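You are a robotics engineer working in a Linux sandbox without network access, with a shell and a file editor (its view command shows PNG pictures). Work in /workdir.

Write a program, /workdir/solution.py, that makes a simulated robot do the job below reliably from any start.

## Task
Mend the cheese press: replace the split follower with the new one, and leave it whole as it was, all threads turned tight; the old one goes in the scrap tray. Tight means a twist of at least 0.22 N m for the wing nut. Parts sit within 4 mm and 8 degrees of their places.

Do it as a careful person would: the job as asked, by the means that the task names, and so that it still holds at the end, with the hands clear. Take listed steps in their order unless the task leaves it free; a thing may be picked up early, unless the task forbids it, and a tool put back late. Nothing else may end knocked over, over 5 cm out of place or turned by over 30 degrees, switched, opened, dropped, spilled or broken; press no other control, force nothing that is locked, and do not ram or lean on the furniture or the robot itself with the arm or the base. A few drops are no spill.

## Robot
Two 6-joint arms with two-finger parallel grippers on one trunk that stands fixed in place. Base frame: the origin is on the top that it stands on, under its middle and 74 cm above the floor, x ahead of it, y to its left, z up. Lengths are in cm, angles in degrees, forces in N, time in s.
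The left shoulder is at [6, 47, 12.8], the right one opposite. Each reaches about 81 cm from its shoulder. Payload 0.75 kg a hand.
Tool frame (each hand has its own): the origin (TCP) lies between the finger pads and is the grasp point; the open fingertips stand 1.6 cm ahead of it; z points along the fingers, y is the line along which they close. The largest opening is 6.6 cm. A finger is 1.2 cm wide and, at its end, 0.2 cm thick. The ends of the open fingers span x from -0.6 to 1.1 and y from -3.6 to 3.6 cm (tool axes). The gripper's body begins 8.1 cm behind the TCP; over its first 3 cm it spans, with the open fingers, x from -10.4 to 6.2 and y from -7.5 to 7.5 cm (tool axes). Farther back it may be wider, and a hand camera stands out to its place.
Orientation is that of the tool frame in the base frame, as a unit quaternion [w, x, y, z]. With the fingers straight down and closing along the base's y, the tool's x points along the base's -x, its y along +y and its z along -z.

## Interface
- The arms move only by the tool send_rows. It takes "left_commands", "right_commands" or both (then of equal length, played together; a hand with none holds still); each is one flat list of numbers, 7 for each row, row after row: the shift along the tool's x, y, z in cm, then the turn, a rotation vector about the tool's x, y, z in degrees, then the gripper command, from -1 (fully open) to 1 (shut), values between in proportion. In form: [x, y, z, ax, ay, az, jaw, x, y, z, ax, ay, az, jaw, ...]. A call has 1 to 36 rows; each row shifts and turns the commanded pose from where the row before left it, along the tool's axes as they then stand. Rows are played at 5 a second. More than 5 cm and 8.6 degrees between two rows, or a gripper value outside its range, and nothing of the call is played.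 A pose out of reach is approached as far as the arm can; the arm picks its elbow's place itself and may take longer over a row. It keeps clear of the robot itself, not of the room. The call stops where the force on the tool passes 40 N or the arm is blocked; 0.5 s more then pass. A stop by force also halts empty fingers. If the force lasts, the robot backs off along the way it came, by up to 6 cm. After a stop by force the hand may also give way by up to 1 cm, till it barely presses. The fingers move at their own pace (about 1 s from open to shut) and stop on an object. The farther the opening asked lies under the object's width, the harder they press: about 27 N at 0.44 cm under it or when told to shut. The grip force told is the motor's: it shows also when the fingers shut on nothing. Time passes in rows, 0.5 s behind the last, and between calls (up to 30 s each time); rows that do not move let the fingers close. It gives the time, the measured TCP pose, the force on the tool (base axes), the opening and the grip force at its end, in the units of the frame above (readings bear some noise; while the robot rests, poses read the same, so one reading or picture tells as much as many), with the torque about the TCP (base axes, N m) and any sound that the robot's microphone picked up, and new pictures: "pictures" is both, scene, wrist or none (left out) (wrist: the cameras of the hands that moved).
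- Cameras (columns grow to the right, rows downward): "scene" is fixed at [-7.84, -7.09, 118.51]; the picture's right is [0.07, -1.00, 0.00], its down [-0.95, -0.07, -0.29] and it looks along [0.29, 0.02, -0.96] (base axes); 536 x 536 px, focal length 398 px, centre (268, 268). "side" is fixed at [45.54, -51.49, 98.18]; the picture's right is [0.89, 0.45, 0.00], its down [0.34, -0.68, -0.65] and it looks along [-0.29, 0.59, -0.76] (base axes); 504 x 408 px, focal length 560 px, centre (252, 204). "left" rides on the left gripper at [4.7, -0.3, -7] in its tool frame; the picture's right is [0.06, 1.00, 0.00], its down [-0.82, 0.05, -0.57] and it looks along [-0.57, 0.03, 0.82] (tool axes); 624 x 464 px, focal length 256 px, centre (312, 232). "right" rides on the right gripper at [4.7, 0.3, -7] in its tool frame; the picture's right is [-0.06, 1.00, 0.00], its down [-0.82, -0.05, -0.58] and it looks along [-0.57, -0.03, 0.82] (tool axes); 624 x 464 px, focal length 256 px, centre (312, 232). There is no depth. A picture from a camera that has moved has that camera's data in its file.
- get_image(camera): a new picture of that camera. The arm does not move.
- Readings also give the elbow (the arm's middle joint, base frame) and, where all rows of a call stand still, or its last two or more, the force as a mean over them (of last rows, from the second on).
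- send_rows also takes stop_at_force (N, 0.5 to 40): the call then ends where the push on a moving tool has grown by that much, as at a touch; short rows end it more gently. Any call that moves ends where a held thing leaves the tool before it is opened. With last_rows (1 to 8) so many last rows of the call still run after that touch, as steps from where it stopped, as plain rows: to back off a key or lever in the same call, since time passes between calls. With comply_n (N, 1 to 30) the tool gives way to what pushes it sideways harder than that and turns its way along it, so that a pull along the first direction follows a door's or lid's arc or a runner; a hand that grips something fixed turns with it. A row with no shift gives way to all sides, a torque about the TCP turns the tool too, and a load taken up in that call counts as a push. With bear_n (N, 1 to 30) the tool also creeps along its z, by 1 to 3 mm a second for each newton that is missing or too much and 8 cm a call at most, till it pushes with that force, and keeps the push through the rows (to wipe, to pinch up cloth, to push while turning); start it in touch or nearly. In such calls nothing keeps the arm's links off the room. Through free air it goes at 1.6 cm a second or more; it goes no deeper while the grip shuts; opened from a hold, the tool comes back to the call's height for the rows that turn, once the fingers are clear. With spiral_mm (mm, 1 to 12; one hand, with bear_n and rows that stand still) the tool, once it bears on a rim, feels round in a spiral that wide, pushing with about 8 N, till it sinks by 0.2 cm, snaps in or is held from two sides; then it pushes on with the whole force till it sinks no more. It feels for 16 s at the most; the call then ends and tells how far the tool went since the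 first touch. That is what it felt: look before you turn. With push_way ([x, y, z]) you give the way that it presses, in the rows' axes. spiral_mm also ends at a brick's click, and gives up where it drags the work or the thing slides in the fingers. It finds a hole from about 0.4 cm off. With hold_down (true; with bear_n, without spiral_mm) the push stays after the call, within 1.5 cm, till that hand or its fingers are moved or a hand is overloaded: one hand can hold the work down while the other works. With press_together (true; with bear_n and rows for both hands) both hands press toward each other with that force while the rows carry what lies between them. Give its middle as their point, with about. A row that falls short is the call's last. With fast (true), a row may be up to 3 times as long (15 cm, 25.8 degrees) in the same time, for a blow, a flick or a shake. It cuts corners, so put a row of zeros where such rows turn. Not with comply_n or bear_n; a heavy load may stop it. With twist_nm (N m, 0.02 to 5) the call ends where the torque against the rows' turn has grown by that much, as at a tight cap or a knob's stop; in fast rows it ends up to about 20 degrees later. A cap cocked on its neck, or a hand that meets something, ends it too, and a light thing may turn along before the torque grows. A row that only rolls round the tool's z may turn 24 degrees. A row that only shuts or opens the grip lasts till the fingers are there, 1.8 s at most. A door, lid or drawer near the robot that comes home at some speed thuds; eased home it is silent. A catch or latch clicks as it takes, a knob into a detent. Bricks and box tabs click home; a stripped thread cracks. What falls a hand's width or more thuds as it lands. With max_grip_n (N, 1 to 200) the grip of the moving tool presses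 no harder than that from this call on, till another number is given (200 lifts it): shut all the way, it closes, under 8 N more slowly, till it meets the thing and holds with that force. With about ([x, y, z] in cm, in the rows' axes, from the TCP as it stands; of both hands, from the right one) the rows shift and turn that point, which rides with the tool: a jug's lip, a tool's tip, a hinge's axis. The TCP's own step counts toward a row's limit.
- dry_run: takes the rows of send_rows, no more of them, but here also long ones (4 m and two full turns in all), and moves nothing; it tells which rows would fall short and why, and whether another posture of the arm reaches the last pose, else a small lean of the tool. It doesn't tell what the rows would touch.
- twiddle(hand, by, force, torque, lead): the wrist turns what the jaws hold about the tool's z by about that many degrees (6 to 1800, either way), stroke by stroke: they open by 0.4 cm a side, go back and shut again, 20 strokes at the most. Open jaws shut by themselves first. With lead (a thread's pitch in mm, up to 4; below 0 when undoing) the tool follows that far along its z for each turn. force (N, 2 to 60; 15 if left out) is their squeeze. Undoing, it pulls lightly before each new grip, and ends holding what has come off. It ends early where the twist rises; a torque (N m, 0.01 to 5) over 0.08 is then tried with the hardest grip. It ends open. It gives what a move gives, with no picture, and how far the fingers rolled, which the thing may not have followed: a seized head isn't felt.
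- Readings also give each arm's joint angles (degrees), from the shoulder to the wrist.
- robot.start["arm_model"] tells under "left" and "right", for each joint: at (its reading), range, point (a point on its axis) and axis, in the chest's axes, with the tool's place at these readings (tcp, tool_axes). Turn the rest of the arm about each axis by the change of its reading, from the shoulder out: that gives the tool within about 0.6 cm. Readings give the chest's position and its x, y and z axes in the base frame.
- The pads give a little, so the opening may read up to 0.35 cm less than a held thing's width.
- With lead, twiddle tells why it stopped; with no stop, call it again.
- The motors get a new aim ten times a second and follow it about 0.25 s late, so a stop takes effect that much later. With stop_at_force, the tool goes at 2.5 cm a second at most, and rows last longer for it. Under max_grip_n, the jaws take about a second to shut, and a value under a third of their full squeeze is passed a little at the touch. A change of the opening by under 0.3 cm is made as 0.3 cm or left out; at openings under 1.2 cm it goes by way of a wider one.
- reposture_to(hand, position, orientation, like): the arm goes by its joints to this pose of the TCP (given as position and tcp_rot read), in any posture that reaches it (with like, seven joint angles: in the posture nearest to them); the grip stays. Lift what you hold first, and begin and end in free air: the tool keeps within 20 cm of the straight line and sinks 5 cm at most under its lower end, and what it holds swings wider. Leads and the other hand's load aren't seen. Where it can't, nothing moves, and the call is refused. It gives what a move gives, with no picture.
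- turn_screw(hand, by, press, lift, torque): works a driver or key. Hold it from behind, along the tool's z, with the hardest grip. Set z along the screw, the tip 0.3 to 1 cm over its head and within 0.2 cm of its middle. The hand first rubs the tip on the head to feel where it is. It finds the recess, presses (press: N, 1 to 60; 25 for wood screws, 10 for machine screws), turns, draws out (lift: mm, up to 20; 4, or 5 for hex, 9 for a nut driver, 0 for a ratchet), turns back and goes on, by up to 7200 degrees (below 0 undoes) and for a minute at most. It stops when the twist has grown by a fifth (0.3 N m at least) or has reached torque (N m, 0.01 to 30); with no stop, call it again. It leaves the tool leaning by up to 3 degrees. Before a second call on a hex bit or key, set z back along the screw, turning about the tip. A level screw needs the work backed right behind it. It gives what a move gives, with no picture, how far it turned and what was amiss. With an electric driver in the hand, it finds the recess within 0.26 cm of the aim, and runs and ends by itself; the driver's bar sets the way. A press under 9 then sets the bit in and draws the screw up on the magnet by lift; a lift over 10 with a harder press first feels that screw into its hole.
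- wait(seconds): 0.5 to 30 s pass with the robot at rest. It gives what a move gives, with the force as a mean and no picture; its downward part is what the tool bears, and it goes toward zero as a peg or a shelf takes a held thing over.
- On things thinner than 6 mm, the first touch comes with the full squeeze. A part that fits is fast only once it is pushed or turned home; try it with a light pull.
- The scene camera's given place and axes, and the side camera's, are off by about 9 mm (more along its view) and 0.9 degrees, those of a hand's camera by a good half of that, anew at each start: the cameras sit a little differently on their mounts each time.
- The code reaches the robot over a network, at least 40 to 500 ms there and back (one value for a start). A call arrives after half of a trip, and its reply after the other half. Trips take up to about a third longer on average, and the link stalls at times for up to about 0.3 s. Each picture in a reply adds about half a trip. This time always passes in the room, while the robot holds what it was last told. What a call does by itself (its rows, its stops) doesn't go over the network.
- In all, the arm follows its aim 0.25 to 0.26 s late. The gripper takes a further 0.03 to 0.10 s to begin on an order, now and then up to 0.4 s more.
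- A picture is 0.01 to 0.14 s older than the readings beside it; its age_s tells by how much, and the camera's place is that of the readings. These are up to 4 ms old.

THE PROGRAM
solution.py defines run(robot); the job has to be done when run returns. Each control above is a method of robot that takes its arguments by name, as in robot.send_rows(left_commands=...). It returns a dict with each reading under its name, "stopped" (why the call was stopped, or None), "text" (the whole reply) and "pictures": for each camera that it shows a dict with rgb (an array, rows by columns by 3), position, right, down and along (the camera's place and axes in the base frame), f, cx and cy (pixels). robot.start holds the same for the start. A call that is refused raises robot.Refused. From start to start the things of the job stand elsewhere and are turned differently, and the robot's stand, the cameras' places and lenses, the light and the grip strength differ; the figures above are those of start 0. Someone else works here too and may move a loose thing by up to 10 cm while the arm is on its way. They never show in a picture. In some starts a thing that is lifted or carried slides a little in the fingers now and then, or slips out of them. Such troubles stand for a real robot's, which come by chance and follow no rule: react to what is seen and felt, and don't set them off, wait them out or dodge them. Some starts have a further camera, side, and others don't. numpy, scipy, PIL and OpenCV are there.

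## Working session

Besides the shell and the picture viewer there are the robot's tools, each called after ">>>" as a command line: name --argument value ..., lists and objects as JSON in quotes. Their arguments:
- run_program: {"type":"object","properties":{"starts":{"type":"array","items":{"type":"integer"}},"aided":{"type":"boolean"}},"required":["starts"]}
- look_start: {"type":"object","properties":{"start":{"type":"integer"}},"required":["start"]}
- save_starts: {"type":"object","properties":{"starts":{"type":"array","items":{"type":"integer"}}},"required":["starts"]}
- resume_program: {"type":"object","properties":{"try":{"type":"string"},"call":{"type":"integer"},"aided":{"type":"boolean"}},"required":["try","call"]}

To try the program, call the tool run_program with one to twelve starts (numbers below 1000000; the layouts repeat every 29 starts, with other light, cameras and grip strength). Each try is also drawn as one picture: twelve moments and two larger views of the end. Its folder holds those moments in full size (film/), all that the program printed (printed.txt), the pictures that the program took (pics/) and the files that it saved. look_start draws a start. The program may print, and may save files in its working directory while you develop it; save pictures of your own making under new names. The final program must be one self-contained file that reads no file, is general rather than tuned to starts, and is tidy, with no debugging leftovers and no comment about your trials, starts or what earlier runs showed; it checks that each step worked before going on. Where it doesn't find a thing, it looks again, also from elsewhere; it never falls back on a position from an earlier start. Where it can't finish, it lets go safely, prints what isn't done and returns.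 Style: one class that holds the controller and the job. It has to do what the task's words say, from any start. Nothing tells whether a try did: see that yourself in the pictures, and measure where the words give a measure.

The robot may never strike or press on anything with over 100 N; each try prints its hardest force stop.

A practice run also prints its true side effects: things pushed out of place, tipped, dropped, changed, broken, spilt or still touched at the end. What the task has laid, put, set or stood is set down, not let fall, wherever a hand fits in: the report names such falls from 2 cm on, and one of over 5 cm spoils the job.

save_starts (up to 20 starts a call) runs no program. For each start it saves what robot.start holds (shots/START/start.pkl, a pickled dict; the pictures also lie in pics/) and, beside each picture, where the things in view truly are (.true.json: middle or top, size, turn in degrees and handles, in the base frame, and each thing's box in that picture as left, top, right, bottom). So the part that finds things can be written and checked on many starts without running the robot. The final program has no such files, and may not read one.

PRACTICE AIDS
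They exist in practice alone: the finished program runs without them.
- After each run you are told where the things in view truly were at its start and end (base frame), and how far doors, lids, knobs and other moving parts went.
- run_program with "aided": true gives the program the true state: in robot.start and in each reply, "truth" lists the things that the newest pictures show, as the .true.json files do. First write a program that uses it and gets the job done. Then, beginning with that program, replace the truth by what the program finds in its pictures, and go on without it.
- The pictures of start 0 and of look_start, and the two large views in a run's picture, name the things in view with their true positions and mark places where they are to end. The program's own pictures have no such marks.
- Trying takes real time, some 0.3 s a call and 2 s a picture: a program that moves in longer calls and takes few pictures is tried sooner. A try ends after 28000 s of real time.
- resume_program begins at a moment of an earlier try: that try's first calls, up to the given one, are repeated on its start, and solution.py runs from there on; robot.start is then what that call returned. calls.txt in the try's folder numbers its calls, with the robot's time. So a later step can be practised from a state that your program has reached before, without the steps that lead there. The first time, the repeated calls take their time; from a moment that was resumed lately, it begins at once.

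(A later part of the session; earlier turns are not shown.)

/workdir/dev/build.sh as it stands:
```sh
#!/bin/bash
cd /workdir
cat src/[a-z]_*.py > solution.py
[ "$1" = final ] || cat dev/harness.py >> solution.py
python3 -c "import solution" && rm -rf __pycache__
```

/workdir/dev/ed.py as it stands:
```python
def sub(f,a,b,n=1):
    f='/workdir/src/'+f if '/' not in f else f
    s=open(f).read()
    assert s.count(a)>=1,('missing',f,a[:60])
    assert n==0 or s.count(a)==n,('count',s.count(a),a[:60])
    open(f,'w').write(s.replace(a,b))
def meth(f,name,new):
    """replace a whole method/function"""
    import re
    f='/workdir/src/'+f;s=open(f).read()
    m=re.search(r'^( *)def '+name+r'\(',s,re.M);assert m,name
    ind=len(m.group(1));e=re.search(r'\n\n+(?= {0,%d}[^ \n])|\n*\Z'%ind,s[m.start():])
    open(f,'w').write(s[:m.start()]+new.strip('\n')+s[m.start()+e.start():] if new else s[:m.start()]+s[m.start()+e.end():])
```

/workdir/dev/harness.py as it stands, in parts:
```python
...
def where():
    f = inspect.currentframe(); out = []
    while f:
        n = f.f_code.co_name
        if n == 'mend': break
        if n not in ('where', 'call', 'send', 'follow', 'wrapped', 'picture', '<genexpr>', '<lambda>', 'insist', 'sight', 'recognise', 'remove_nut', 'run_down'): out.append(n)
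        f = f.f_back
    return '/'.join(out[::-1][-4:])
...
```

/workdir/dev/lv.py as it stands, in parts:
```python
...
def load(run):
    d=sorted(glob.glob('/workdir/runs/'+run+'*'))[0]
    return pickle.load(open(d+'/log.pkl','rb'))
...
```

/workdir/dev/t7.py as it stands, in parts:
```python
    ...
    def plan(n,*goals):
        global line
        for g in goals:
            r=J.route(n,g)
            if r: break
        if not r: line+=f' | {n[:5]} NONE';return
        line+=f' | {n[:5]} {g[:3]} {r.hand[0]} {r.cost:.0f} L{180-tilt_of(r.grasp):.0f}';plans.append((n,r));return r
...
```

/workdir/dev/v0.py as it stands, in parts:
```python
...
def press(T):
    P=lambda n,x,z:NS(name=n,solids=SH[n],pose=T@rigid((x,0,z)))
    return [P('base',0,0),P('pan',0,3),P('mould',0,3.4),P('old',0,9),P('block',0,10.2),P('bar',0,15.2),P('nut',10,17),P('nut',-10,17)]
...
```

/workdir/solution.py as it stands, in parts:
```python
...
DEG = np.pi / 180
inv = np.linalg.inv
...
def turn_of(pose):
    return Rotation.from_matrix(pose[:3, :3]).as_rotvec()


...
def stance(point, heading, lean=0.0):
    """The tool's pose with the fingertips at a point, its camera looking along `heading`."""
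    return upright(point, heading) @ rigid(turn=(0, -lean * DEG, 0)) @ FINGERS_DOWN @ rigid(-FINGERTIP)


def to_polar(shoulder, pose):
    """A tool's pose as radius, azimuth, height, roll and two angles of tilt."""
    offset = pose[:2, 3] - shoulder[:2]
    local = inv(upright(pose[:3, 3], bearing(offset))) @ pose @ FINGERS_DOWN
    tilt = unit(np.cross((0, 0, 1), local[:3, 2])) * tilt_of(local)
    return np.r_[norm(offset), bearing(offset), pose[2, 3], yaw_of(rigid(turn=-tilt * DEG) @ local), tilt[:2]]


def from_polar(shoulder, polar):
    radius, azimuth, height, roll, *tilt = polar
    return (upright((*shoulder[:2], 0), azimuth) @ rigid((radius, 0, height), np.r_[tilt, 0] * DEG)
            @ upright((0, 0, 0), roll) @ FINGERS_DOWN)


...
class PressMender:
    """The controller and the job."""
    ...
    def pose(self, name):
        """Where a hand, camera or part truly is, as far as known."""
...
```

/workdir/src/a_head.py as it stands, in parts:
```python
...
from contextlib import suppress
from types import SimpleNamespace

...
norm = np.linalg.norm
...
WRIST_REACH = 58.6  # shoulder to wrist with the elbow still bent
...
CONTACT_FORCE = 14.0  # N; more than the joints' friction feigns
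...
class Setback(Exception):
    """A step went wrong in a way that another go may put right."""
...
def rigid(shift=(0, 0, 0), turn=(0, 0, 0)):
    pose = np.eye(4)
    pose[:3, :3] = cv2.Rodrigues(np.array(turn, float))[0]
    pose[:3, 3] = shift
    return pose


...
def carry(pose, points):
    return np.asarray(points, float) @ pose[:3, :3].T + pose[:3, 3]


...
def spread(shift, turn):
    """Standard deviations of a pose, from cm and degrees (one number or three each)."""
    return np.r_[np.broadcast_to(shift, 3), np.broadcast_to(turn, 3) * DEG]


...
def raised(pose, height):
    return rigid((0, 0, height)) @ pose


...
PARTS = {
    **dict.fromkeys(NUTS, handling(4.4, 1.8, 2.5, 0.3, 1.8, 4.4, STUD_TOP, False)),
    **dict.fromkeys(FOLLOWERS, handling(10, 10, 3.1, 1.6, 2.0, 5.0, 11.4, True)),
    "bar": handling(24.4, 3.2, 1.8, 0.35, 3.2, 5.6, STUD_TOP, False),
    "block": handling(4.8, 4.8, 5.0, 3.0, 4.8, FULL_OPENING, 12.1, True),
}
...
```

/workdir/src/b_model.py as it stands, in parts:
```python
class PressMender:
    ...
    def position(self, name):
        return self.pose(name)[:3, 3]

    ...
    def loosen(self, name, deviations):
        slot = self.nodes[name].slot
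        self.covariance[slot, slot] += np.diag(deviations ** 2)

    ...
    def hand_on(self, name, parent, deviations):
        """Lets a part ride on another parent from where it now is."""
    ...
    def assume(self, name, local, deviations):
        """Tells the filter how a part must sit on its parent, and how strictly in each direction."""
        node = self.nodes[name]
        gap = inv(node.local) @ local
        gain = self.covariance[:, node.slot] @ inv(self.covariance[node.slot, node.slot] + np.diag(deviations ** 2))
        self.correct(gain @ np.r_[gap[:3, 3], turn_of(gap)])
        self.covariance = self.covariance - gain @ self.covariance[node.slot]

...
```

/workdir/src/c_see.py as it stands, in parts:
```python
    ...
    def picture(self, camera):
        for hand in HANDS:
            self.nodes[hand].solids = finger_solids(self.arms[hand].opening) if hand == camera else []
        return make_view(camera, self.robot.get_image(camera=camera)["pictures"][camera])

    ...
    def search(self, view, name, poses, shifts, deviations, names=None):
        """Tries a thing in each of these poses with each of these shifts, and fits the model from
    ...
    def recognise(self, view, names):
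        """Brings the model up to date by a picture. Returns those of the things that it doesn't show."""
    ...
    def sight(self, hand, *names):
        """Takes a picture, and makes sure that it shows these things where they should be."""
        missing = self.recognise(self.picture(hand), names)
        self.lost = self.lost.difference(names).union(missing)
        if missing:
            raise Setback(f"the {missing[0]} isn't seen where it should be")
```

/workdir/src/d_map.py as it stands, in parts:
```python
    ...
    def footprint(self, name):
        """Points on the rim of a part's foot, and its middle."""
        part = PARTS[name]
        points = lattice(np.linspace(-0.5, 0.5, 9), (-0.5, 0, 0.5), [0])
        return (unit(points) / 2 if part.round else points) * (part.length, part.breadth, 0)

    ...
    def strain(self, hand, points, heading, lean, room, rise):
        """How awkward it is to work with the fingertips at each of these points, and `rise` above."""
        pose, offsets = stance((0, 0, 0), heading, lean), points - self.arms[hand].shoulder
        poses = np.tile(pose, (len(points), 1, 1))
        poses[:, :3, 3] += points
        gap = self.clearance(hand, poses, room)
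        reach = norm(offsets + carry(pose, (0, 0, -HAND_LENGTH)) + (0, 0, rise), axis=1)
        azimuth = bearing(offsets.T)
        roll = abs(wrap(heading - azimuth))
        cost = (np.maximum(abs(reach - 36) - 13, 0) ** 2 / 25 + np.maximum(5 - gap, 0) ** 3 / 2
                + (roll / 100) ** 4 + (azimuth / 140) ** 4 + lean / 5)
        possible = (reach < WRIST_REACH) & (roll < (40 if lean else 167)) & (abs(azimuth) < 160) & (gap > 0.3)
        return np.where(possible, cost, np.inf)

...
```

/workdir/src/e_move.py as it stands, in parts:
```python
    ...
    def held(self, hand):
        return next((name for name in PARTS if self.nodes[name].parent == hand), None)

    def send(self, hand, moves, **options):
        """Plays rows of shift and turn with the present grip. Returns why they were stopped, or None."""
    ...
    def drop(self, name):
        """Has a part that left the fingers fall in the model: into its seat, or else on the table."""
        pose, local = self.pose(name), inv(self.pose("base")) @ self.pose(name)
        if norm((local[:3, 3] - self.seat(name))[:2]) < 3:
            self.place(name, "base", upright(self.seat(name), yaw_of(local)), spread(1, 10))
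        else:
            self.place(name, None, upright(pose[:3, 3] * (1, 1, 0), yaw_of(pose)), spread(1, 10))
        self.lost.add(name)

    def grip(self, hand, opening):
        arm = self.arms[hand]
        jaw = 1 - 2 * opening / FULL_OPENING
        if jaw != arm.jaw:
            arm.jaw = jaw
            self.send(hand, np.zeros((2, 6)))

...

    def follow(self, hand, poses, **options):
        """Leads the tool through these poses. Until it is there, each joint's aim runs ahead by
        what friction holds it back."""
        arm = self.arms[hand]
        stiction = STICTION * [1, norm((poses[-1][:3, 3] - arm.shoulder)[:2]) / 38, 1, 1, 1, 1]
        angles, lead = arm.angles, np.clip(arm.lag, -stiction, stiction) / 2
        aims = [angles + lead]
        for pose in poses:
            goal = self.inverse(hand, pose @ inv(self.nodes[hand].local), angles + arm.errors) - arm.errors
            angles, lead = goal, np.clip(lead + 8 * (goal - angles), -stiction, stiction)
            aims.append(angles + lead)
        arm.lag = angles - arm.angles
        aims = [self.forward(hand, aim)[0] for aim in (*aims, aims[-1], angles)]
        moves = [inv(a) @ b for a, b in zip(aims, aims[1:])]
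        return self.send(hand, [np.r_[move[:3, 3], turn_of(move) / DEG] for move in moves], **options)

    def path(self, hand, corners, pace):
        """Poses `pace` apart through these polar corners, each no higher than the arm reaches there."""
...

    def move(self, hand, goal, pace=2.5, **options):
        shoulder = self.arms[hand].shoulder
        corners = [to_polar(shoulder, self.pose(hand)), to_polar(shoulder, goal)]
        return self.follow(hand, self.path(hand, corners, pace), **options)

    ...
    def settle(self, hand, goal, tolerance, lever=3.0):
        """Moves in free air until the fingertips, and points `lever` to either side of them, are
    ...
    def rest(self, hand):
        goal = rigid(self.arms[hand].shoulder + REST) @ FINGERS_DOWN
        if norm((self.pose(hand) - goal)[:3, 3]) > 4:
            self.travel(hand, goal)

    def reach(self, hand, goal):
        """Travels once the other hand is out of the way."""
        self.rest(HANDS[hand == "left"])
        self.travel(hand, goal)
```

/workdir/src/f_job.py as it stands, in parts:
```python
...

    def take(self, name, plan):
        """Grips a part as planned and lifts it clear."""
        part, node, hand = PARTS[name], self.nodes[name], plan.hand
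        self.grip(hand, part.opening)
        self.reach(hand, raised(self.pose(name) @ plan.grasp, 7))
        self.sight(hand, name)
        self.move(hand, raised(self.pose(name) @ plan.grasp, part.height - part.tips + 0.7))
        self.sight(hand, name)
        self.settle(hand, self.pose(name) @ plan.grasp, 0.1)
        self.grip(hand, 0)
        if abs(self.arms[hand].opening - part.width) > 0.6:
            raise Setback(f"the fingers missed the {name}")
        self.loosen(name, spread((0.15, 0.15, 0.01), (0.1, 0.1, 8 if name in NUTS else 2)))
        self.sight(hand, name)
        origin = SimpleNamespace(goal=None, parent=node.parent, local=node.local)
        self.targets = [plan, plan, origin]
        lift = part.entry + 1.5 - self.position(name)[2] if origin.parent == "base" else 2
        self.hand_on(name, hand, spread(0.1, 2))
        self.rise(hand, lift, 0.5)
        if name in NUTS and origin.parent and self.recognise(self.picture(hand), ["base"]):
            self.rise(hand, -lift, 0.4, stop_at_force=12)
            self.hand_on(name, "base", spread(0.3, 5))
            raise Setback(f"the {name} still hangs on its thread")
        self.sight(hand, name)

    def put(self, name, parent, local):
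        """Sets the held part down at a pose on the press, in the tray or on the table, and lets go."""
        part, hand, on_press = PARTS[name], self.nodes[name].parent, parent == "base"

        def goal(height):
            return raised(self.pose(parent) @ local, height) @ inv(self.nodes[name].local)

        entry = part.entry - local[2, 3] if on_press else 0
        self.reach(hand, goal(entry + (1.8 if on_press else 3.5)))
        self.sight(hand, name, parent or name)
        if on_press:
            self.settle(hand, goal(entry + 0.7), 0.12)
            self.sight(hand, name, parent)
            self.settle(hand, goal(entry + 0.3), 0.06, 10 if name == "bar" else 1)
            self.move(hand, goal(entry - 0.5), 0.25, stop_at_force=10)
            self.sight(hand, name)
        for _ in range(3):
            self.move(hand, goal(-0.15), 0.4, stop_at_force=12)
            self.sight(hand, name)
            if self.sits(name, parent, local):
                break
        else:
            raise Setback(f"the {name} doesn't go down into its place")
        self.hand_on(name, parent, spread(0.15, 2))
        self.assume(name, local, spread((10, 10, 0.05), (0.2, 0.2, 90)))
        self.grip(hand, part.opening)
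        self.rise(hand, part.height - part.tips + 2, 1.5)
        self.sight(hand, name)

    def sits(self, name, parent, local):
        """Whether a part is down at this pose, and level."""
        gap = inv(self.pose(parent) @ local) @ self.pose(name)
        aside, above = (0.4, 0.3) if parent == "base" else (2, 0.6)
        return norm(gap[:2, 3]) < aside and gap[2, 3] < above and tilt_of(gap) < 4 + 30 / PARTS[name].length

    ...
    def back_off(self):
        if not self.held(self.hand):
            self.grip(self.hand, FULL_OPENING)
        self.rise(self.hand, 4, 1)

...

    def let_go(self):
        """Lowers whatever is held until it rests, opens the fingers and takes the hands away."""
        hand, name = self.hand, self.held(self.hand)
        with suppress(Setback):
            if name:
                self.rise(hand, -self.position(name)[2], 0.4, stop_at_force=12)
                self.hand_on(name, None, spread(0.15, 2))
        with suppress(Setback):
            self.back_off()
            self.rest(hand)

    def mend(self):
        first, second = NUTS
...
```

```bash
cd /workdir && cat > dev/x3.py <<'EOF'

def run(robot):
    import pickle
    J=PressMender(robot);out=[]
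    for h,az in (('left',-60),('right',100)):
      arm=J.arms[h];P0=J.pose(h)
      for z,lean,rolls in ((0.4,0,(0,60,-60,120,-120,165)),(1.6,14,(0,35)),(1.6,21,(0,)),(17,0,(0,90,165)),(28,0,(0,165))):
        for roll in rolls:
            ps=[P0];rads=list(range(30,9,-1))
            pol=[to_polar(arm.shoulder,stance(np.r_[arm.shoulder[:2]+r*np.array([np.cos(az*DEG),np.sin(az*DEG)]),z],az+roll,lean)) for r in rads]
            ps+=[from_polar(arm.shoulder,p) for p in np.linspace(to_polar(arm.shoulder,P0),pol[0],7)[1:-1]]+[from_polar(arm.shoulder,p) for p in pol]
            rows=[[*m[:3,3],*turn_of(m)/DEG,-1] for m in (inv(a)@b for a,b in zip(ps,ps[1:]))]
            o=robot.dry_run(**{h+'_commands':np.ravel(rows).tolist()});out.append((h,z,lean,roll,o['text']))
    pickle.dump(out,open('x.pkl','wb'))
EOF
dev/build.sh final; cat dev/x3.py >> solution.py
```

```text
(no output)
```

>>> run_program --starts '[34]' --aided true

```text
start 34: the program ran to its end; ended at 7 s after 28 calls; force stops 0; side effects: none; picture: runs/014_start34/film.png
truly, at the start (base frame, cm): press base middle [18.2, -12.9, 9.3], turned -108.0 degrees; whey pan middle [18.2, -12.9, 3.8], turned -108.0 degrees; cheese mould middle [18.2, -12.9, 7.4], turned -108.0 degrees; new follower middle [2.8, 29.4, 1.6], turned 27.0 degrees; pusher block middle [18.2, -12.9, 12.7], turned -108.0 degrees; press bar middle [18.2, -12.9, 16.1], turned -108.0 degrees; wing nut middle [21.4, -3.4, 18.2], turned -108.0 degrees; wing nut middle [15.1, -22.4, 18.2], turned -108.0 degrees; split follower middle [18.2, -12.9, 10.5], turned -108.0 degrees; scrap top [21.0, 23.0, 0.4], turned -90.0 degrees; scrap tray middle [21.0, 23.0, 1.3], turned -90.0 degrees; leaflet middle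 [48.9, 12.5, 13.3], turned -82.0 degrees
truly, at the end (base frame, cm): press base middle [18.2, -12.9, 9.3], turned -108.0 degrees; whey pan middle [18.2, -12.9, 3.8], turned -108.0 degrees; cheese mould middle [18.2, -12.9, 7.4], turned -108.0 degrees; new follower middle [2.8, 29.4, 1.6], turned 27.0 degrees; pusher block middle [18.2, -12.9, 12.7], turned -108.0 degrees; press bar middle [18.2, -12.9, 16.1], turned -108.0 degrees; wing nut middle [21.4, -3.4, 18.2], turned -108.0 degrees; wing nut middle [15.1, -22.4, 18.2], turned -108.0 degrees; split follower middle [18.2, -12.9, 10.5], turned -108.0 degrees; scrap top [21.0, 23.0, 0.4], turned -90.0 degrees; scrap tray middle [21.0, 23.0, 1.3], turned -90.0 degrees; leaflet middle [48.9, 12.5, 13.3], turned -82.0 degrees
```

```bash
cd /workdir && python3 - <<'EOF'
import pickle,re
o=pickle.load(open('runs/014_start34/x.pkl','rb'))
print(o[0][4][:1200])
for h,z,lean,roll,t in o:
    m=re.search(r'[Rr]ows? (\d+)',t)
    print(h,z,lean,roll,'first short radius',30-(int(m.group(1))-6) if m else None, '|', t[:110].replace('\n',' '))
EOF
```

```text
left hand would fall short: row 24, 25, 26 (row 24: the arm would meet the robot's body; short by 1.2 cm and 0.0 degrees; no clear posture reaches the last pose from here)
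left 0.4 0 0 first short radius 12 | left hand would fall short: row 24, 25, 26 (row 24: the arm would meet the robot's body; short by 1.2 cm and 0
left 0.4 0 60 first short radius 17 | left hand would fall short: row 19, 20, 21, 22, 23, 24, 25, 26 (row 19: the arm would meet the robot's body; s
left 0.4 0 -60 first short radius 16 | left hand would fall short: row 20, 21, 22, 23, 24, 25, 26 (row 20: the arm would meet the robot's body; short
left 0.4 0 120 first short radius 17 | left hand would fall short: row 19, 20, 21, 22, 23, 24, 25, 26 (row 19: the arm would meet the robot's body; s
left 0.4 0 -120 first short radius 17 | left hand would fall short: row 19, 20, 21, 22, 23, 24, 25, 26 (row 19: the arm would meet the robot's body; s
left 0.4 0 165 first short radius 15 | left hand would fall short: row 21, 22, 23, 24, 25, 26 (row 21: the arm would meet the robot's body; short by 
left 1.6 14 0 first short radius 14 | left hand would fall short: row 22, 23, 24, 25, 26 (row 22: the arm would meet the robot's body; short by 0.9 
left 1.6 14 35 first short radius 17 | left hand would fall short: row 19, 20, 21, 22, 23, 24, 25, 26 (row 19: the arm would meet the robot's body; s
left 1.6 21 0 first short radius 18 | left hand would fall short: row 18, 19, 20, 21, 22, 23, 24, 25, 26 (row 18: the arm would meet the robot's bod
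left 17 0 0 first short radius None | every row is in reach
left 17 0 90 first short radius None | every row is in reach
left 17 0 165 first short radius None | every row is in reach
left 28 0 0 first short radius None | every row is in reach
left 28 0 165 first short radius None | every row is in reach
right 0.4 0 0 first short radius 12 | right hand would fall short: row 24, 25, 26 (row 24: the arm would meet the robot's body; short by 1.1 cm and 
right 0.4 0 60 first short radius 17 | right hand would fall short: row 19, 20, 21, 22, 23, 24, 25, 26 (row 19: the arm would meet the robot's body; 
right 0.4 0 -60 first short radius 16 | right hand would fall short: row 20, 21, 22, 23, 24, 25, 26 (row 20: the arm would meet the robot's body; shor
right 0.4 0 120 first short radius 17 | right hand would fall short: row 19, 20, 21, 22, 23, 24, 25, 26 (row 19: the arm would meet the robot's body; 
right 0.4 0 -120 first short radius 17 | right hand would fall short: row 19, 20, 21, 22, 23, 24, 25, 26 (row 19: the arm would meet the robot's body; 
right 0.4 0 165 first short radius 16 | right hand would fall short: row 20, 21, 22, 23, 24, 25, 26 (row 20: the arm would meet the robot's body; shor
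right 1.6 14 0 first short radius 14 | right hand would fall short: row 22, 23, 24, 25, 26 (row 22: the arm would meet the robot's body; short by 0.5
right 1.6 14 35 first short radius 17 | right hand would fall short: row 19, 20, 21, 22, 23, 24, 25, 26 (row 19: the arm would meet the robot's body; 
right 1.6 21 0 first short radius 19 | right hand would fall short: row 17, 18, 19, 20, 21, 22, 23, 24, 25, 26 (row 17: the arm would meet the robot'
right 17 0 0 first short radius None | every row is in reach
right 17 0 90 first short radius None | every row is in reach
right 17 0 165 first short radius None | every row is in reach
right 28 0 0 first short radius None | every row is in reach
right 28 0 165 first short radius None | every row is in reach
```

```bash
cd /workdir/src && PYTHONPATH=../dev python3 - <<'EOF'
from ed import *
sub('d_map.py','''        possible = (reach < WRIST_REACH) & (roll < (40 if lean else 167)) & (abs(azimuth) < 160) & (gap > 0.3)
        return np.where(possible, cost, np.inf)''','''        cramped = (offsets[:, 2] < 0) & (norm(offsets[:, :2], axis=1) < 14 + np.minimum(roll / 8 + lean / 3, 7))
        possible = (reach < WRIST_REACH) & (roll < (40 if lean else 167)) & (abs(azimuth) < 160) & (gap > 0.3)
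        return np.where(possible & ~cramped, cost, np.inf)''')
sub('e_move.py','''        return self.send(hand, [np.r_[move[:3, 3], turn_of(move) / DEG] for move in moves], **options)''',
'''        moves = np.array([np.r_[move[:3, 3], turn_of(move) / DEG] for move in moves])
        pieces = 1 + np.maximum(norm(moves[:, :3], axis=1) // 4.8, norm(moves[:, 3:], axis=1) // 8.4).astype(int)
        return self.send(hand, np.repeat(moves / pieces[:, None], pieces, axis=0))''')
sub('e_move.py','def follow(self, hand, poses, **options):','def follow(self, hand, poses):')
sub('e_move.py','''    def move(self, hand, goal, pace=2.5, **options):''','''    def move(self, hand, goal, pace=2.5):''')
sub('e_move.py','self.path(hand, corners, pace), **options)','self.path(hand, corners, pace))')
meth('e_move.py','rise','''
    def rise(self, hand, height, pace=2.5):
        self.move(hand, raised(self.pose(hand), height), pace)

    def lower(self, hand, goal):
        """Sinks to a goal, or until the load rests, in short steps that are each steered anew."""
        height = (self.pose(hand) - goal)[2, 3]
        while height > 0.1 and self.arms[hand].force[2] < CONTACT_FORCE:
            step = height / np.ceil(height / 0.95)
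            self.move(hand, raised(goal, height - step), 0.35)
            before, height = height, (self.pose(hand) - goal)[2, 3]
            if before - height < step / 2:
                return
''')
sub('e_move.py','[:2]) < 3:','[:2]) < 12:')
sub('e_move.py','''        """Has a part that left the fingers fall in the model: into its seat, or else on the table."""''','''        """Guesses where a part that left the fingers has fallen: into its seat, or else on the table."""''')
meth('f_job.py','take','''
    def take(self, name, plan):
        """Grips a part as planned and lifts it clear."""
        part, node, hand = PARTS[name], self.nodes[name], plan.hand
        self.grip(hand, part.opening)
        self.reach(hand, raised(self.pose(name) @ plan.grasp, 7))
        self.sight(hand, name)
        self.move(hand, raised(self.pose(name) @ plan.grasp, part.height - part.tips + 0.7))
        self.sight(hand, name)
        self.settle(hand, self.pose(name) @ plan.grasp, 0.1)
        self.grip(hand, 0)
        if abs(self.arms[hand].opening - part.width) > 0.6:
            raise Setback(f"the fingers missed the {name}")
        self.loosen(name, spread((0.12, 0.15, 0.01), (0.1, 0.1, 40 / part.length)))
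        self.sight(hand, name)
        origin, start = SimpleNamespace(goal=None, parent=node.parent, local=node.local), self.pose(hand)
        self.targets = [plan, plan, origin]
        self.hand_on(name, hand, spread(0.06, 1.5))
        if origin.parent == "base":
            self.rise(hand, part.entry + 1.5 - self.position(name)[2], 0.5)
            if "base" in self.recognise(self.picture(hand), ["base", name]) or self.position(name)[2] < part.entry:
                self.lower(hand, start)
                self.hand_on(name, "base", spread(0.3, 5))
                raise Setback(f"the {name} doesn't come off")
        else:
            self.rise(hand, 2, 0.5)

    def carrying(self, name, parent, local, height):
        """The tool's pose that has the held part at a height over this pose."""
        return raised(self.pose(parent) @ local, height) @ inv(self.nodes[name].local)

    def insert(self, name, local):
        """Starts the held part into the press. Where it catches, tries a little to each side."""
        part, hand = PARTS[name], self.nodes[name].parent
        goal, entry = partial(self.carrying, name, "base", local), part.entry - local[2, 3]
        self.reach(hand, goal(entry + 1.8))
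        self.sight(hand, name, "base")
        self.settle(hand, goal(entry + 0.7), 0.12)
        self.sight(hand, name, "base")
        for aside in 0.15 * np.array([(0, 0, 0), (1, 0, 0), (-1, 0, 0), (0, 1, 0), (0, -1, 0)]):
            self.settle(hand, goal(entry + 0.3) @ rigid(aside), 0.06, 10 if name == "bar" else 1)
            self.lower(hand, goal(entry - 0.6) @ rigid(aside))
            self.sight(hand, name)
            if carry(self.pose(name), self.footprint(name))[:, 2].max() < part.entry - 0.15:
                break
        else:
            raise Setback(f"the {name} doesn't go into the press")
        if part.round:  # these take the loose mould along, so they are centred before they touch down
            self.lower(hand, goal(0.45))
            self.settle(hand, goal(0.45), 0.08, 1)
''')
meth('f_job.py','put','''
    def put(self, name, parent, local):
        """Sets the held part down at a pose on the press, in the tray or on the table, and lets go."""
        part, hand, goal = PARTS[name], self.nodes[name].parent, partial(self.carrying, name, parent, local)
        if parent == "base":
            self.insert(name, local)
        else:
            self.reach(hand, goal(3.5))
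            self.sight(hand, name, parent or name)
        for _ in range(3):
            self.lower(hand, goal(-0.15))
            self.sight(hand, name)
            if self.sits(name, parent, local):
                break
        else:
            raise Setback(f"the {name} doesn't go down into its place")
        self.hand_on(name, parent, spread(0.15, 2))
        self.assume(name, local, spread((10, 10, 0.05), (0.2, 0.2, 90)))
        self.grip(hand, part.opening)
        self.rise(hand, part.height - part.tips + 2, 1.5)
        self.sight(hand, name)
''')
sub('f_job.py','(0.4, 0.3) if parent','(0.4, 0.42) if parent')
sub('a_head.py','from types import','from functools import partial\nfrom types import')
meth('f_job.py','let_go','''
    def let_go(self):
        """Lowers whatever is held until it rests, opens the fingers and takes the hands away."""
        hand, name = self.hand, self.held(self.hand)
        with suppress(Setback):
            if name:
                self.lower(hand, raised(self.pose(hand), -self.position(name)[2]))
                self.hand_on(name, None, spread(0.15, 2))
        with suppress(Setback):
            self.back_off()
            self.rest(hand)
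''')
EOF
cd .. && grep -n "stop_at_force\|options" src/*.py; dev/build.sh; cd dev; export OMP_NUM_THREADS=1; cat t7.py | head -30
```

```text
src/d_map.py:138:        room, point, options = self.room(nut), carry(self.pose("base"), [SEATS[nut]]), []
src/d_map.py:142:            options.append((cost, hand, heading))
src/d_map.py:143:        cost, hand, heading = min(options)
src/d_map.py:150:        room, options, chosen = self.room(None), [], []
src/d_map.py:154:            options.append((cost, hand, heading, tips[0]))
src/d_map.py:155:        for cost, hand, heading, tips in sorted(options, key=lambda option: option[0]):
src/e_move.py:6:    def send(self, hand, moves, **options):
src/e_move.py:12:            stopped = self.read(self.robot.send_rows(**{hand + "_commands": commands}, **options))["stopped"]
src/e_move.py:42:    def roll(self, hand, angle, pace=22.5, **options):
src/e_move.py:46:        return self.send(hand, [(0, 0, 0, 0, 0, -angle / count)] * count, **options)
from rp import *
ims=[]
for R in runs(sys.argv[1]):
    n=[s[0] for s in R.snaps if 'chart' in s[2]][-1]
    J,_=R.at(n);t=time.time()
    vs=[s[0] for s in R.snaps if 'chart' in s[2]][-3:]
    def gen():
        for k in vs:
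            v=R.view(k)
            for h in HANDS: J.nodes[h].solids=finger_solids(6.6) if v.eye.startswith(h) else []
            yield v
    J.chart(gen())
    line=R.name;plans=[]
    def plan(n,*goals):
        global line
        for g in goals:
            r=J.route(n,g)
            if r: break
        if not r: line+=f' | {n[:5]} NONE';return
        line+=f' | {n[:5]} {g[:3]} {r.hand[0]} {r.cost:.0f} L{180-tilt_of(r.grasp):.0f}';plans.append((n,r));return r
    b=J.snapshot()
    for n in NUTS+('bar','block'): J.nodes[n].solids=[]
    plan('split follower','tray','relay');J.restore(b)
    for n,g in (('bar',('table',)),('block',('table',)),('first nut',('table',)),('second nut',('table',))): plan(n,*g)
    J.spots.pop('split follower',0)
    h=J.heights(None)
    for n in NUTS+('bar','block'): J.nodes[n].solids=[]
    plan('new follower','press','relay')
    im=np.dstack([J.table*120+h.clip(0,27)*5,J.table*100+h.clip(0,27)*2+(h>.3)*50,h.clip(0,27)*9]).clip(0,255).astype(np.uint8)[::-1,::-1]
    im=cv2.resize(im,None,fx=3,fy=3,interpolation=cv2.INTER_NEAREST);cv2.putText(im,R.name,(3,12),0,.45,(0,255,0))
```

```bash
cd /workdir/dev && python3 - <<'EOF'
import json,numpy as np
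for r in range(29):
    T={x['name']:x for x in json.load(open(f'../shots/{r}/pics/000_scene.true.json'))['things']}
    d=lambda k:[round(float(np.linalg.norm(np.array(T[k].get('centre',T[k].get('top'))[:2])-(6,y)))) for y in (47,-47)]
    print(r,d('press base'),d('scrap'),d('new follower'),end=' ; ' if r%3<2 else '\n')
EOF
```

```text
0 [26, 68] [65, 29] [56, 46] ; 1 [38, 60] [70, 24] [69, 31] ; 2 [43, 54] [70, 24] [72, 37]
3 [26, 69] [65, 29] [68, 33] ; 4 [54, 43] [28, 72] [19, 75] ; 5 [61, 36] [28, 72] [18, 76]
6 [32, 65] [70, 24] [78, 30] ; 7 [27, 68] [65, 29] [56, 44] ; 8 [27, 68] [65, 29] [51, 47]
9 [38, 58] [65, 29] [64, 38] ; 10 [68, 27] [25, 70] [43, 62] ; 11 [26, 69] [65, 29] [50, 46]
12 [55, 43] [28, 72] [27, 67] ; 13 [25, 69] [70, 24] [52, 45] ; 14 [56, 41] [28, 72] [22, 72]
15 [25, 69] [65, 29] [72, 31] ; 16 [27, 69] [70, 24] [76, 32] ; 17 [41, 57] [65, 29] [66, 36]
18 [32, 68] [65, 29] [59, 44] ; 19 [26, 68] [65, 29] [54, 46] ; 20 [29, 68] [65, 29] [63, 36]
21 [25, 69] [65, 29] [57, 42] ; 22 [21, 73] [65, 29] [45, 53] ; 23 [25, 69] [65, 29] [50, 47]
24 [25, 72] [65, 29] [57, 45] ; 25 [34, 65] [65, 29] [67, 33] ; 26 [54, 44] [28, 72] [28, 66]
27 [40, 56] [65, 29] [66, 36] ; 28 [33, 64] [70, 24] [66, 40] ; 
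```

>>> run_program --starts '[32,34,38,39,46,29,35,36,37,40,43,44]' --aided true

```text
start 32: the program ran to its end; ended at 1002 s after 590 calls; force stops 0; side effects: none; picture: runs/015_start32/film.png
truly, at the start (base frame, cm): press base middle [10.9, 21.6, 9.3], turned 127.0 degrees; whey pan middle [10.9, 21.6, 3.8], turned 127.0 degrees; cheese mould middle [10.9, 21.6, 7.4], turned 127.0 degrees; new follower middle [22.8, -19.0, 1.6], turned 49.0 degrees; pusher block middle [10.9, 21.6, 12.7], turned 127.0 degrees; press bar middle [10.9, 21.6, 16.1], turned 127.0 degrees; wing nut middle [16.9, 13.6, 18.2], turned 127.0 degrees; wing nut middle [4.9, 29.6, 18.2], turned 127.0 degrees; split follower middle [10.9, 21.6, 10.5], turned 127.0 degrees; scrap top [4.0, -18.0, 0.4], turned 90.0 degrees
truly, at the end (base frame, cm): press base middle [10.9, 21.6, 9.3], turned 127.0 degrees; whey pan middle [10.9, 21.6, 3.8], turned 127.0 degrees; cheese mould middle [10.9, 21.5, 7.4], turned 127.0 degrees; new follower middle [10.9, 21.3, 10.5], turned 2.0 degrees; pusher block middle [11.0, 21.4, 12.7], turned 60.0 degrees; press bar middle [10.9, 21.6, 16.1], turned 127.0 degrees; wing nut middle [16.9, 13.6, 18.2], turned -121.0 degrees; wing nut middle [4.9, 29.6, 18.2], turned -99.0 degrees; split follower middle [3.8, -18.0, 2.0], turned 166.0 degrees; scrap top [4.0, -18.0, 0.4], turned 90.0 degrees

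start 34: the program ran to its end; ended at 1102 s after 599 calls; force stops 0; side effects: none; picture: runs/015_start34/film.png
truly, at the start (base frame, cm): press base middle [18.2, -12.9, 9.3], turned -108.0 degrees; whey pan middle [18.2, -12.9, 3.8], turned -108.0 degrees; cheese mould middle [18.2, -12.9, 7.4], turned -108.0 degrees; new follower middle [2.8, 29.4, 1.6], turned 27.0 degrees; pusher block middle [18.2, -12.9, 12.7], turned -108.0 degrees; press bar middle [18.2, -12.9, 16.1], turned -108.0 degrees; wing nut middle [21.4, -3.4, 18.2], turned -108.0 degrees; wing nut middle [15.1, -22.4, 18.2], turned -108.0 degrees; split follower middle [18.2, -12.9, 10.5], turned -108.0 degrees; scrap top [21.0, 23.0, 0.4], turned -90.0 degrees; scrap tray middle [21.0, 23.0, 1.3], turned -90.0 degrees; leaflet middle [48.9, 12.5, 13.3], turned -82.0 degrees
truly, at the end (base frame, cm): press base middle [18.2, -12.9, 9.3], turned -108.0 degrees; whey pan middle [18.2, -12.9, 3.8], turned -108.0 degrees; cheese mould middle [18.2, -12.9, 7.4], turned -108.0 degrees; new follower middle [18.3, -12.8, 10.5], turned 58.0 degrees; pusher block middle [18.3, -12.7, 12.7], turned -104.0 degrees; press bar middle [18.3, -12.9, 16.1], turned -108.0 degrees; wing nut middle [21.4, -3.4, 18.2], turned 97.0 degrees; wing nut middle [15.1, -22.4, 18.2], turned 23.0 degrees; split follower middle [22.1, 24.2, 2.0], turned -92.0 degrees; scrap top [21.0, 23.0, 0.4], turned -90.0 degrees; scrap tray middle [21.0, 23.0, 1.3], turned -90.0 degrees

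start 38: the program ran to its end; ended at 1111 s after 574 calls; force stops 0; side effects: none; picture: runs/015_start38/film.png
truly, at the start (base frame, cm): press base middle [16.5, 10.5, 9.3], turned 89.0 degrees; whey pan middle [16.5, 10.5, 3.8], turned 89.0 degrees; cheese mould middle [16.5, 10.5, 7.4], turned 89.0 degrees; new follower middle [25.0, -14.1, 1.6], turned 83.0 degrees; pusher block middle [16.5, 10.5, 12.7], turned 89.0 degrees; press bar middle [16.5, 10.5, 16.1], turned 89.0 degrees; wing nut middle [16.4, 0.5, 18.2], turned 89.0 degrees; wing nut middle [16.7, 20.5, 18.2], turned 89.0 degrees; split follower middle [16.5, 10.5, 10.5], turned 89.0 degrees; scrap top [4.0, -18.0, 0.4], turned 90.0 degrees
truly, at the end (base frame, cm): press base middle [16.5, 10.5, 9.3], turned 89.0 degrees; whey pan middle [16.5, 10.4, 3.8], turned 89.0 degrees; cheese mould middle [16.6, 10.3, 7.4], turned 89.0 degrees; new follower middle [16.6, 10.2, 10.5], turned 83.0 degrees; pusher block middle [16.6, 10.1, 12.7], turned 93.0 degrees; press bar middle [16.6, 10.3, 16.1], turned 89.0 degrees; wing nut middle [16.4, 0.5, 18.2], turned 158.0 degrees; wing nut middle [16.7, 20.5, 18.2], turned -83.0 degrees; split follower middle [4.0, -18.6, 2.0], turned 126.0 degrees; scrap top [4.0, -18.0, 0.4], turned 90.0 degrees

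start 39: the program ran to its end; ended at 1249 s after 592 calls; force stops 0; side effects: none; picture: runs/015_start39/film.png
truly, at the start (base frame, cm): press base middle [1.3, -20.8, 9.3], turned -98.0 degrees; whey pan middle [1.3, -20.8, 3.8], turned -98.0 degrees; cheese mould middle [1.3, -20.8, 7.4], turned -98.0 degrees; new follower middle [-16.8, 10.6, 1.6], turned 40.0 degrees; pusher block middle [1.3, -20.8, 12.7], turned -98.0 degrees; press bar middle [1.3, -20.8, 16.1], turned -98.0 degrees; wing nut middle [2.6, -10.9, 18.2], turned -98.0 degrees; wing nut middle [0.0, -30.7, 18.2], turned -98.0 degrees; split follower middle [1.3, -20.8, 10.5], turned -98.0 degrees; scrap top [1.0, 23.0, 0.4], turned -90.0 degrees; leaflet middle [24.8, 19.2, 13.3], turned -94.0 degrees
truly, at the end (base frame, cm): press base middle [1.3, -20.8, 9.3], turned -97.0 degrees; whey pan middle [1.3, -20.8, 3.8], turned -97.0 degrees; cheese mould middle [1.3, -20.8, 7.4], turned -97.0 degrees; new follower middle [1.3, -20.7, 10.5], turned -121.0 degrees; pusher block middle [1.3, -20.7, 12.7], turned -137.0 degrees; press bar middle [1.3, -20.7, 16.1], turned -98.0 degrees; wing nut middle [2.6, -10.9, 18.2], turned 37.0 degrees; wing nut middle [0.0, -30.7, 18.2], turned 72.0 degrees; split follower middle [2.2, 23.8, 2.0], turned 119.0 degrees; scrap top [1.0, 23.0, 0.4], turned -90.0 degrees; leaflet middle [24.8, 19.2, 13.3], turned -94.0 degrees

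start 46: the program ran to its end; ended at 1207 s after 632 calls; force stops 0; side effects: none; picture: runs/015_start46/film.png
truly, at the start (base frame, cm): press base middle [19.6, 8.3, 9.3], turned 77.0 degrees; whey pan middle [19.6, 8.3, 3.8], turned 77.0 degrees; cheese mould middle [19.6, 8.3, 7.4], turned 77.0 degrees; new follower middle [25.0, -16.5, 1.6], turned 36.0 degrees; pusher block middle [19.6, 8.3, 12.7], turned 77.0 degrees; press bar middle [19.6, 8.3, 16.1], turned 77.0 degrees; wing nut middle [17.3, -1.4, 18.2], turned 77.0 degrees; wing nut middle [21.8, 18.0, 18.2], turned 77.0 degrees; split follower middle [19.6, 8.3, 10.5], turned 77.0 degrees; scrap top [4.0, -18.0, 0.4], turned 90.0 degrees
truly, at the end (base frame, cm): press base middle [19.6, 8.3, 9.3], turned 77.0 degrees; whey pan middle [19.6, 8.3, 3.8], turned 77.0 degrees; cheese mould middle [19.7, 8.3, 7.4], turned 77.0 degrees; new follower middle [19.6, 8.3, 10.5], turned 26.0 degrees; pusher block middle [19.6, 8.3, 12.7], turned 61.0 degrees; press bar middle [19.7, 8.2, 16.1], turned 77.0 degrees; wing nut middle [17.3, -1.4, 18.2], turned -178.0 degrees; wing nut middle [21.9, 18.1, 18.2], turned 113.0 degrees; split follower middle [4.1, -17.8, 2.0], turned 60.0 degrees; scrap top [4.0, -18.0, 0.4], turned 90.0 degrees

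start 29: the program ran to its end; ended at 1008 s after 606 calls; force stops 0; side effects: none; picture: runs/015_start29/film.png
truly, at the start (base frame, cm): press base middle [10.6, 21.1, 9.3], turned 28.0 degrees; whey pan middle [10.6, 21.1, 3.8], turned 28.0 degrees; cheese mould middle [10.6, 21.1, 7.4], turned 28.0 degrees; new follower middle [25.0, -5.3, 1.6], turned -116.0 degrees; pusher block middle [10.6, 21.1, 12.7], turned 28.0 degrees; press bar middle [10.6, 21.1, 16.1], turned 28.0 degrees; wing nut middle [1.8, 16.3, 18.2], turned 28.0 degrees; wing nut middle [19.4, 25.8, 18.2], turned 28.0 degrees; split follower middle [10.6, 21.1, 10.5], turned 28.0 degrees; scrap top [4.0, -18.0, 0.4], turned 90.0 degrees
truly, at the end (base frame, cm): press base middle [10.4, 21.3, 9.3], turned 28.0 degrees; whey pan middle [10.4, 21.3, 3.8], turned 28.0 degrees; cheese mould middle [10.4, 21.2, 7.4], turned 28.0 degrees; new follower middle [10.4, 21.2, 10.5], turned -102.0 degrees; pusher block middle [10.5, 21.3, 12.7], turned 74.0 degrees; press bar middle [10.6, 21.3, 16.1], turned 28.0 degrees; wing nut middle [1.6, 16.6, 18.2], turned 38.0 degrees; wing nut middle [19.3, 26.0, 18.2], turned 112.0 degrees; split follower middle [5.0, -18.9, 2.0], turned 164.0 degrees; scrap top [4.0, -18.0, 0.4], turned 90.0 degrees

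start 35: the program ran to its end; ended at 1160 s after 601 calls; force stops 0; side effects: none; picture: runs/015_start35/film.png
truly, at the start (base frame, cm): press base middle [17.7, 16.9, 9.3], turned 68.0 degrees; whey pan middle [17.7, 16.9, 3.8], turned 68.0 degrees; cheese mould middle [17.7, 16.9, 7.4], turned 68.0 degrees; new follower middle [29.3, -27.5, 1.6], turned 134.0 degrees; pusher block middle [17.7, 16.9, 12.7], turned 68.0 degrees; press bar middle [17.7, 16.9, 16.1], turned 68.0 degrees; wing nut middle [13.9, 7.6, 18.2], turned 68.0 degrees; wing nut middle [21.5, 26.2, 18.2], turned 68.0 degrees; split follower middle [17.7, 16.9, 10.5], turned 68.0 degrees; scrap top [9.0, -23.0, 0.4], turned 90.0 degrees
truly, at the end (base frame, cm): press base middle [17.5, 17.1, 9.3], turned 68.0 degrees; whey pan middle [17.5, 17.1, 3.8], turned 68.0 degrees; cheese mould middle [17.4, 17.2, 7.4], turned 68.0 degrees; new follower middle [17.4, 17.3, 10.5], turned 70.0 degrees; pusher block middle [17.4, 17.2, 12.7], turned 77.0 degrees; press bar middle [17.4, 17.3, 16.1], turned 68.0 degrees; wing nut middle [13.7, 7.9, 18.2], turned -138.0 degrees; wing nut middle [21.3, 26.4, 18.2], turned 128.0 degrees; split follower middle [10.3, -23.5, 2.0], turned 165.0 degrees; scrap top [9.0, -23.0, 0.4], turned 90.0 degrees; scrap tray middle [9.0, -23.0, 1.3], turned 90.0 degrees

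start 36: the program ran to its end; ended at 991 s after 595 calls; force stops 0; side effects: none; picture: runs/015_start36/film.png
truly, at the start (base frame, cm): press base middle [12.0, 20.8, 9.3], turned 48.0 degrees; whey pan middle [12.0, 20.8, 3.8], turned 48.0 degrees; cheese mould middle [12.0, 20.8, 7.4], turned 48.0 degrees; new follower middle [23.5, -6.5, 1.6], turned 6.0 degrees; pusher block middle [12.0, 20.8, 12.7], turned 48.0 degrees; press bar middle [12.0, 20.8, 16.1], turned 48.0 degrees; wing nut middle [5.3, 13.4, 18.2], turned 48.0 degrees; wing nut middle [18.7, 28.2, 18.2], turned 48.0 degrees; split follower middle [12.0, 20.8, 10.5], turned 48.0 degrees; scrap top [4.0, -18.0, 0.4], turned 90.0 degrees
truly, at the end (base frame, cm): press base middle [12.1, 20.9, 9.3], turned 47.0 degrees; whey pan middle [12.1, 20.9, 3.8], turned 47.0 degrees; cheese mould middle [12.1, 20.9, 7.4], turned 47.0 degrees; new follower middle [12.1, 20.8, 10.5], turned -131.0 degrees; pusher block middle [12.1, 20.8, 12.7], turned 59.0 degrees; press bar middle [12.1, 20.9, 16.1], turned 48.0 degrees; wing nut middle [5.3, 13.6, 18.2], turned -140.0 degrees; wing nut middle [18.8, 28.3, 18.2], turned 111.0 degrees; split follower middle [5.2, -18.7, 2.0], turned 90.0 degrees; scrap top [4.0, -18.0, 0.4], turned 90.0 degrees

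start 37: the program ran to its end; ended at 1083 s after 563 calls; force stops 0; side effects: none; picture: runs/015_start37/film.png
truly, at the start (base frame, cm): press base middle [9.8, 20.5, 9.3], turned 26.0 degrees; whey pan middle [9.8, 20.5, 3.8], turned 26.0 degrees; cheese mould middle [9.8, 20.5, 7.4], turned 26.0 degrees; new follower middle [20.4, -2.0, 1.6], turned 10.0 degrees; pusher block middle [9.8, 20.5, 12.7], turned 26.0 degrees; press bar middle [9.8, 20.5, 16.1], turned 26.0 degrees; wing nut middle [0.7, 16.2, 18.2], turned 26.0 degrees; wing nut middle [18.8, 24.8, 18.2], turned 26.0 degrees; split follower middle [9.8, 20.5, 10.5], turned 26.0 degrees; scrap top [4.0, -18.0, 0.4], turned 90.0 degrees
truly, at the end (base frame, cm): press base middle [9.8, 20.6, 9.3], turned 25.0 degrees; whey pan middle [9.8, 20.5, 3.8], turned 25.0 degrees; cheese mould middle [9.8, 20.5, 7.4], turned 25.0 degrees; new follower middle [9.8, 20.4, 10.5], turned -6.0 degrees; pusher block middle [9.8, 20.5, 12.7], turned 16.0 degrees; press bar middle [9.9, 20.5, 16.1], turned 25.0 degrees; wing nut middle [0.7, 16.3, 18.2], turned 43.0 degrees; wing nut middle [18.8, 24.8, 18.2], turned 113.0 degrees; split follower middle [2.6, -18.8, 2.0], turned 75.0 degrees; scrap top [4.0, -18.0, 0.4], turned 90.0 degrees

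start 40: the program ran to its end; ended at 1020 s after 590 calls; force stops 0; side effects: none; picture: runs/015_start40/film.png
truly, at the start (base frame, cm): press base middle [12.2, 21.6, 9.3], turned 125.0 degrees; whey pan middle [12.2, 21.6, 3.8], turned 125.0 degrees; cheese mould middle [12.2, 21.6, 7.4], turned 125.0 degrees; new follower middle [14.4, -2.1, 1.6], turned 178.0 degrees; pusher block middle [12.2, 21.6, 12.7], turned 125.0 degrees; press bar middle [12.2, 21.6, 16.1], turned 125.0 degrees; wing nut middle [17.9, 13.4, 18.2], turned 125.0 degrees; wing nut middle [6.5, 29.8, 18.2], turned 125.0 degrees; split follower middle [12.2, 21.6, 10.5], turned 125.0 degrees; scrap top [4.0, -18.0, 0.4], turned 90.0 degrees
truly, at the end (base frame, cm): press base middle [12.2, 21.6, 9.3], turned 125.0 degrees; whey pan middle [12.2, 21.6, 3.8], turned 125.0 degrees; cheese mould middle [12.2, 21.6, 7.4], turned 125.0 degrees; new follower middle [12.2, 21.5, 10.5], turned 132.0 degrees; pusher block middle [12.2, 21.5, 12.7], turned 134.0 degrees; press bar middle [12.2, 21.7, 16.1], turned 125.0 degrees; wing nut middle [17.9, 13.4, 18.2], turned -145.0 degrees; wing nut middle [6.5, 29.9, 18.2], turned -94.0 degrees; split follower middle [3.8, -18.1, 2.0], turned 135.0 degrees; scrap top [4.0, -18.0, 0.4], turned 90.0 degrees

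start 43: the program ran to its end; ended at 1100 s after 590 calls; force stops 0; side effects: none; picture: runs/015_start43/film.png
truly, at the start (base frame, cm): press base middle [17.6, -7.7, 9.3], turned -96.0 degrees; whey pan middle [17.6, -7.7, 3.8], turned -96.0 degrees; cheese mould middle [17.6, -7.7, 7.4], turned -96.0 degrees; new follower middle [4.0, 25.2, 1.6], turned 31.0 degrees; pusher block middle [17.6, -7.7, 12.7], turned -96.0 degrees; press bar middle [17.6, -7.7, 16.1], turned -96.0 degrees; wing nut middle [18.5, 2.2, 18.2], turned -96.0 degrees; wing nut middle [16.6, -17.7, 18.2], turned -96.0 degrees; split follower middle [17.6, -7.7, 10.5], turned -96.0 degrees; scrap top [21.0, 23.0, 0.4], turned -90.0 degrees; leaflet middle [44.6, -2.9, 13.3], turned -84.0 degrees; scrap tray middle [21.0, 23.0, 1.3], turned -90.0 degrees
truly, at the end (base frame, cm): press base middle [17.7, -7.7, 9.3], turned -95.0 degrees; whey pan middle [17.7, -7.7, 3.8], turned -95.0 degrees; cheese mould middle [17.7, -7.7, 7.4], turned -95.0 degrees; new follower middle [17.7, -7.6, 10.5], turned 66.0 degrees; pusher block middle [17.7, -7.5, 12.7], turned -106.0 degrees; press bar middle [17.6, -7.6, 16.1], turned -95.0 degrees; wing nut middle [18.6, 2.3, 18.2], turned 70.0 degrees; wing nut middle [16.8, -17.7, 18.2], turned 24.0 degrees; split follower middle [21.2, 23.0, 2.0], turned -91.0 degrees; scrap top [21.0, 23.0, 0.4], turned -90.0 degrees; scrap tray middle [21.0, 23.0, 1.3], turned -90.0 degrees

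start 44: the program ran to its end; ended at 1035 s after 613 calls; force stops 0; side effects: none; picture: runs/015_start44/film.png
truly, at the start (base frame, cm): press base middle [11.2, 22.1, 9.3], turned 158.0 degrees; whey pan middle [11.2, 22.1, 3.8], turned 158.0 degrees; cheese mould middle [11.2, 22.1, 7.4], turned 158.0 degrees; new follower middle [25.2, -22.9, 1.6], turned -75.0 degrees; pusher block middle [11.2, 22.1, 12.7], turned 158.0 degrees; press bar middle [11.2, 22.1, 16.1], turned 158.0 degrees; wing nut middle [20.5, 18.4, 18.2], turned 158.0 degrees; wing nut middle [2.0, 25.9, 18.2], turned 158.0 degrees; split follower middle [11.2, 22.1, 10.5], turned 158.0 degrees; scrap top [4.0, -18.0, 0.4], turned 90.0 degrees
truly, at the end (base frame, cm): press base middle [11.3, 22.2, 9.3], turned 158.0 degrees; whey pan middle [11.3, 22.2, 3.8], turned 158.0 degrees; cheese mould middle [11.3, 22.1, 7.4], turned 158.0 degrees; new follower middle [11.3, 22.1, 10.5], turned -121.0 degrees; pusher block middle [11.3, 22.1, 12.7], turned 166.0 degrees; press bar middle [11.2, 22.2, 16.1], turned 158.0 degrees; wing nut middle [20.6, 18.5, 18.2], turned -103.0 degrees; wing nut middle [2.0, 25.9, 18.2], turned -134.0 degrees; split follower middle [4.0, -18.3, 2.0], turned -104.0 degrees; scrap top [4.0, -18.0, 0.4], turned 90.0 degrees
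```

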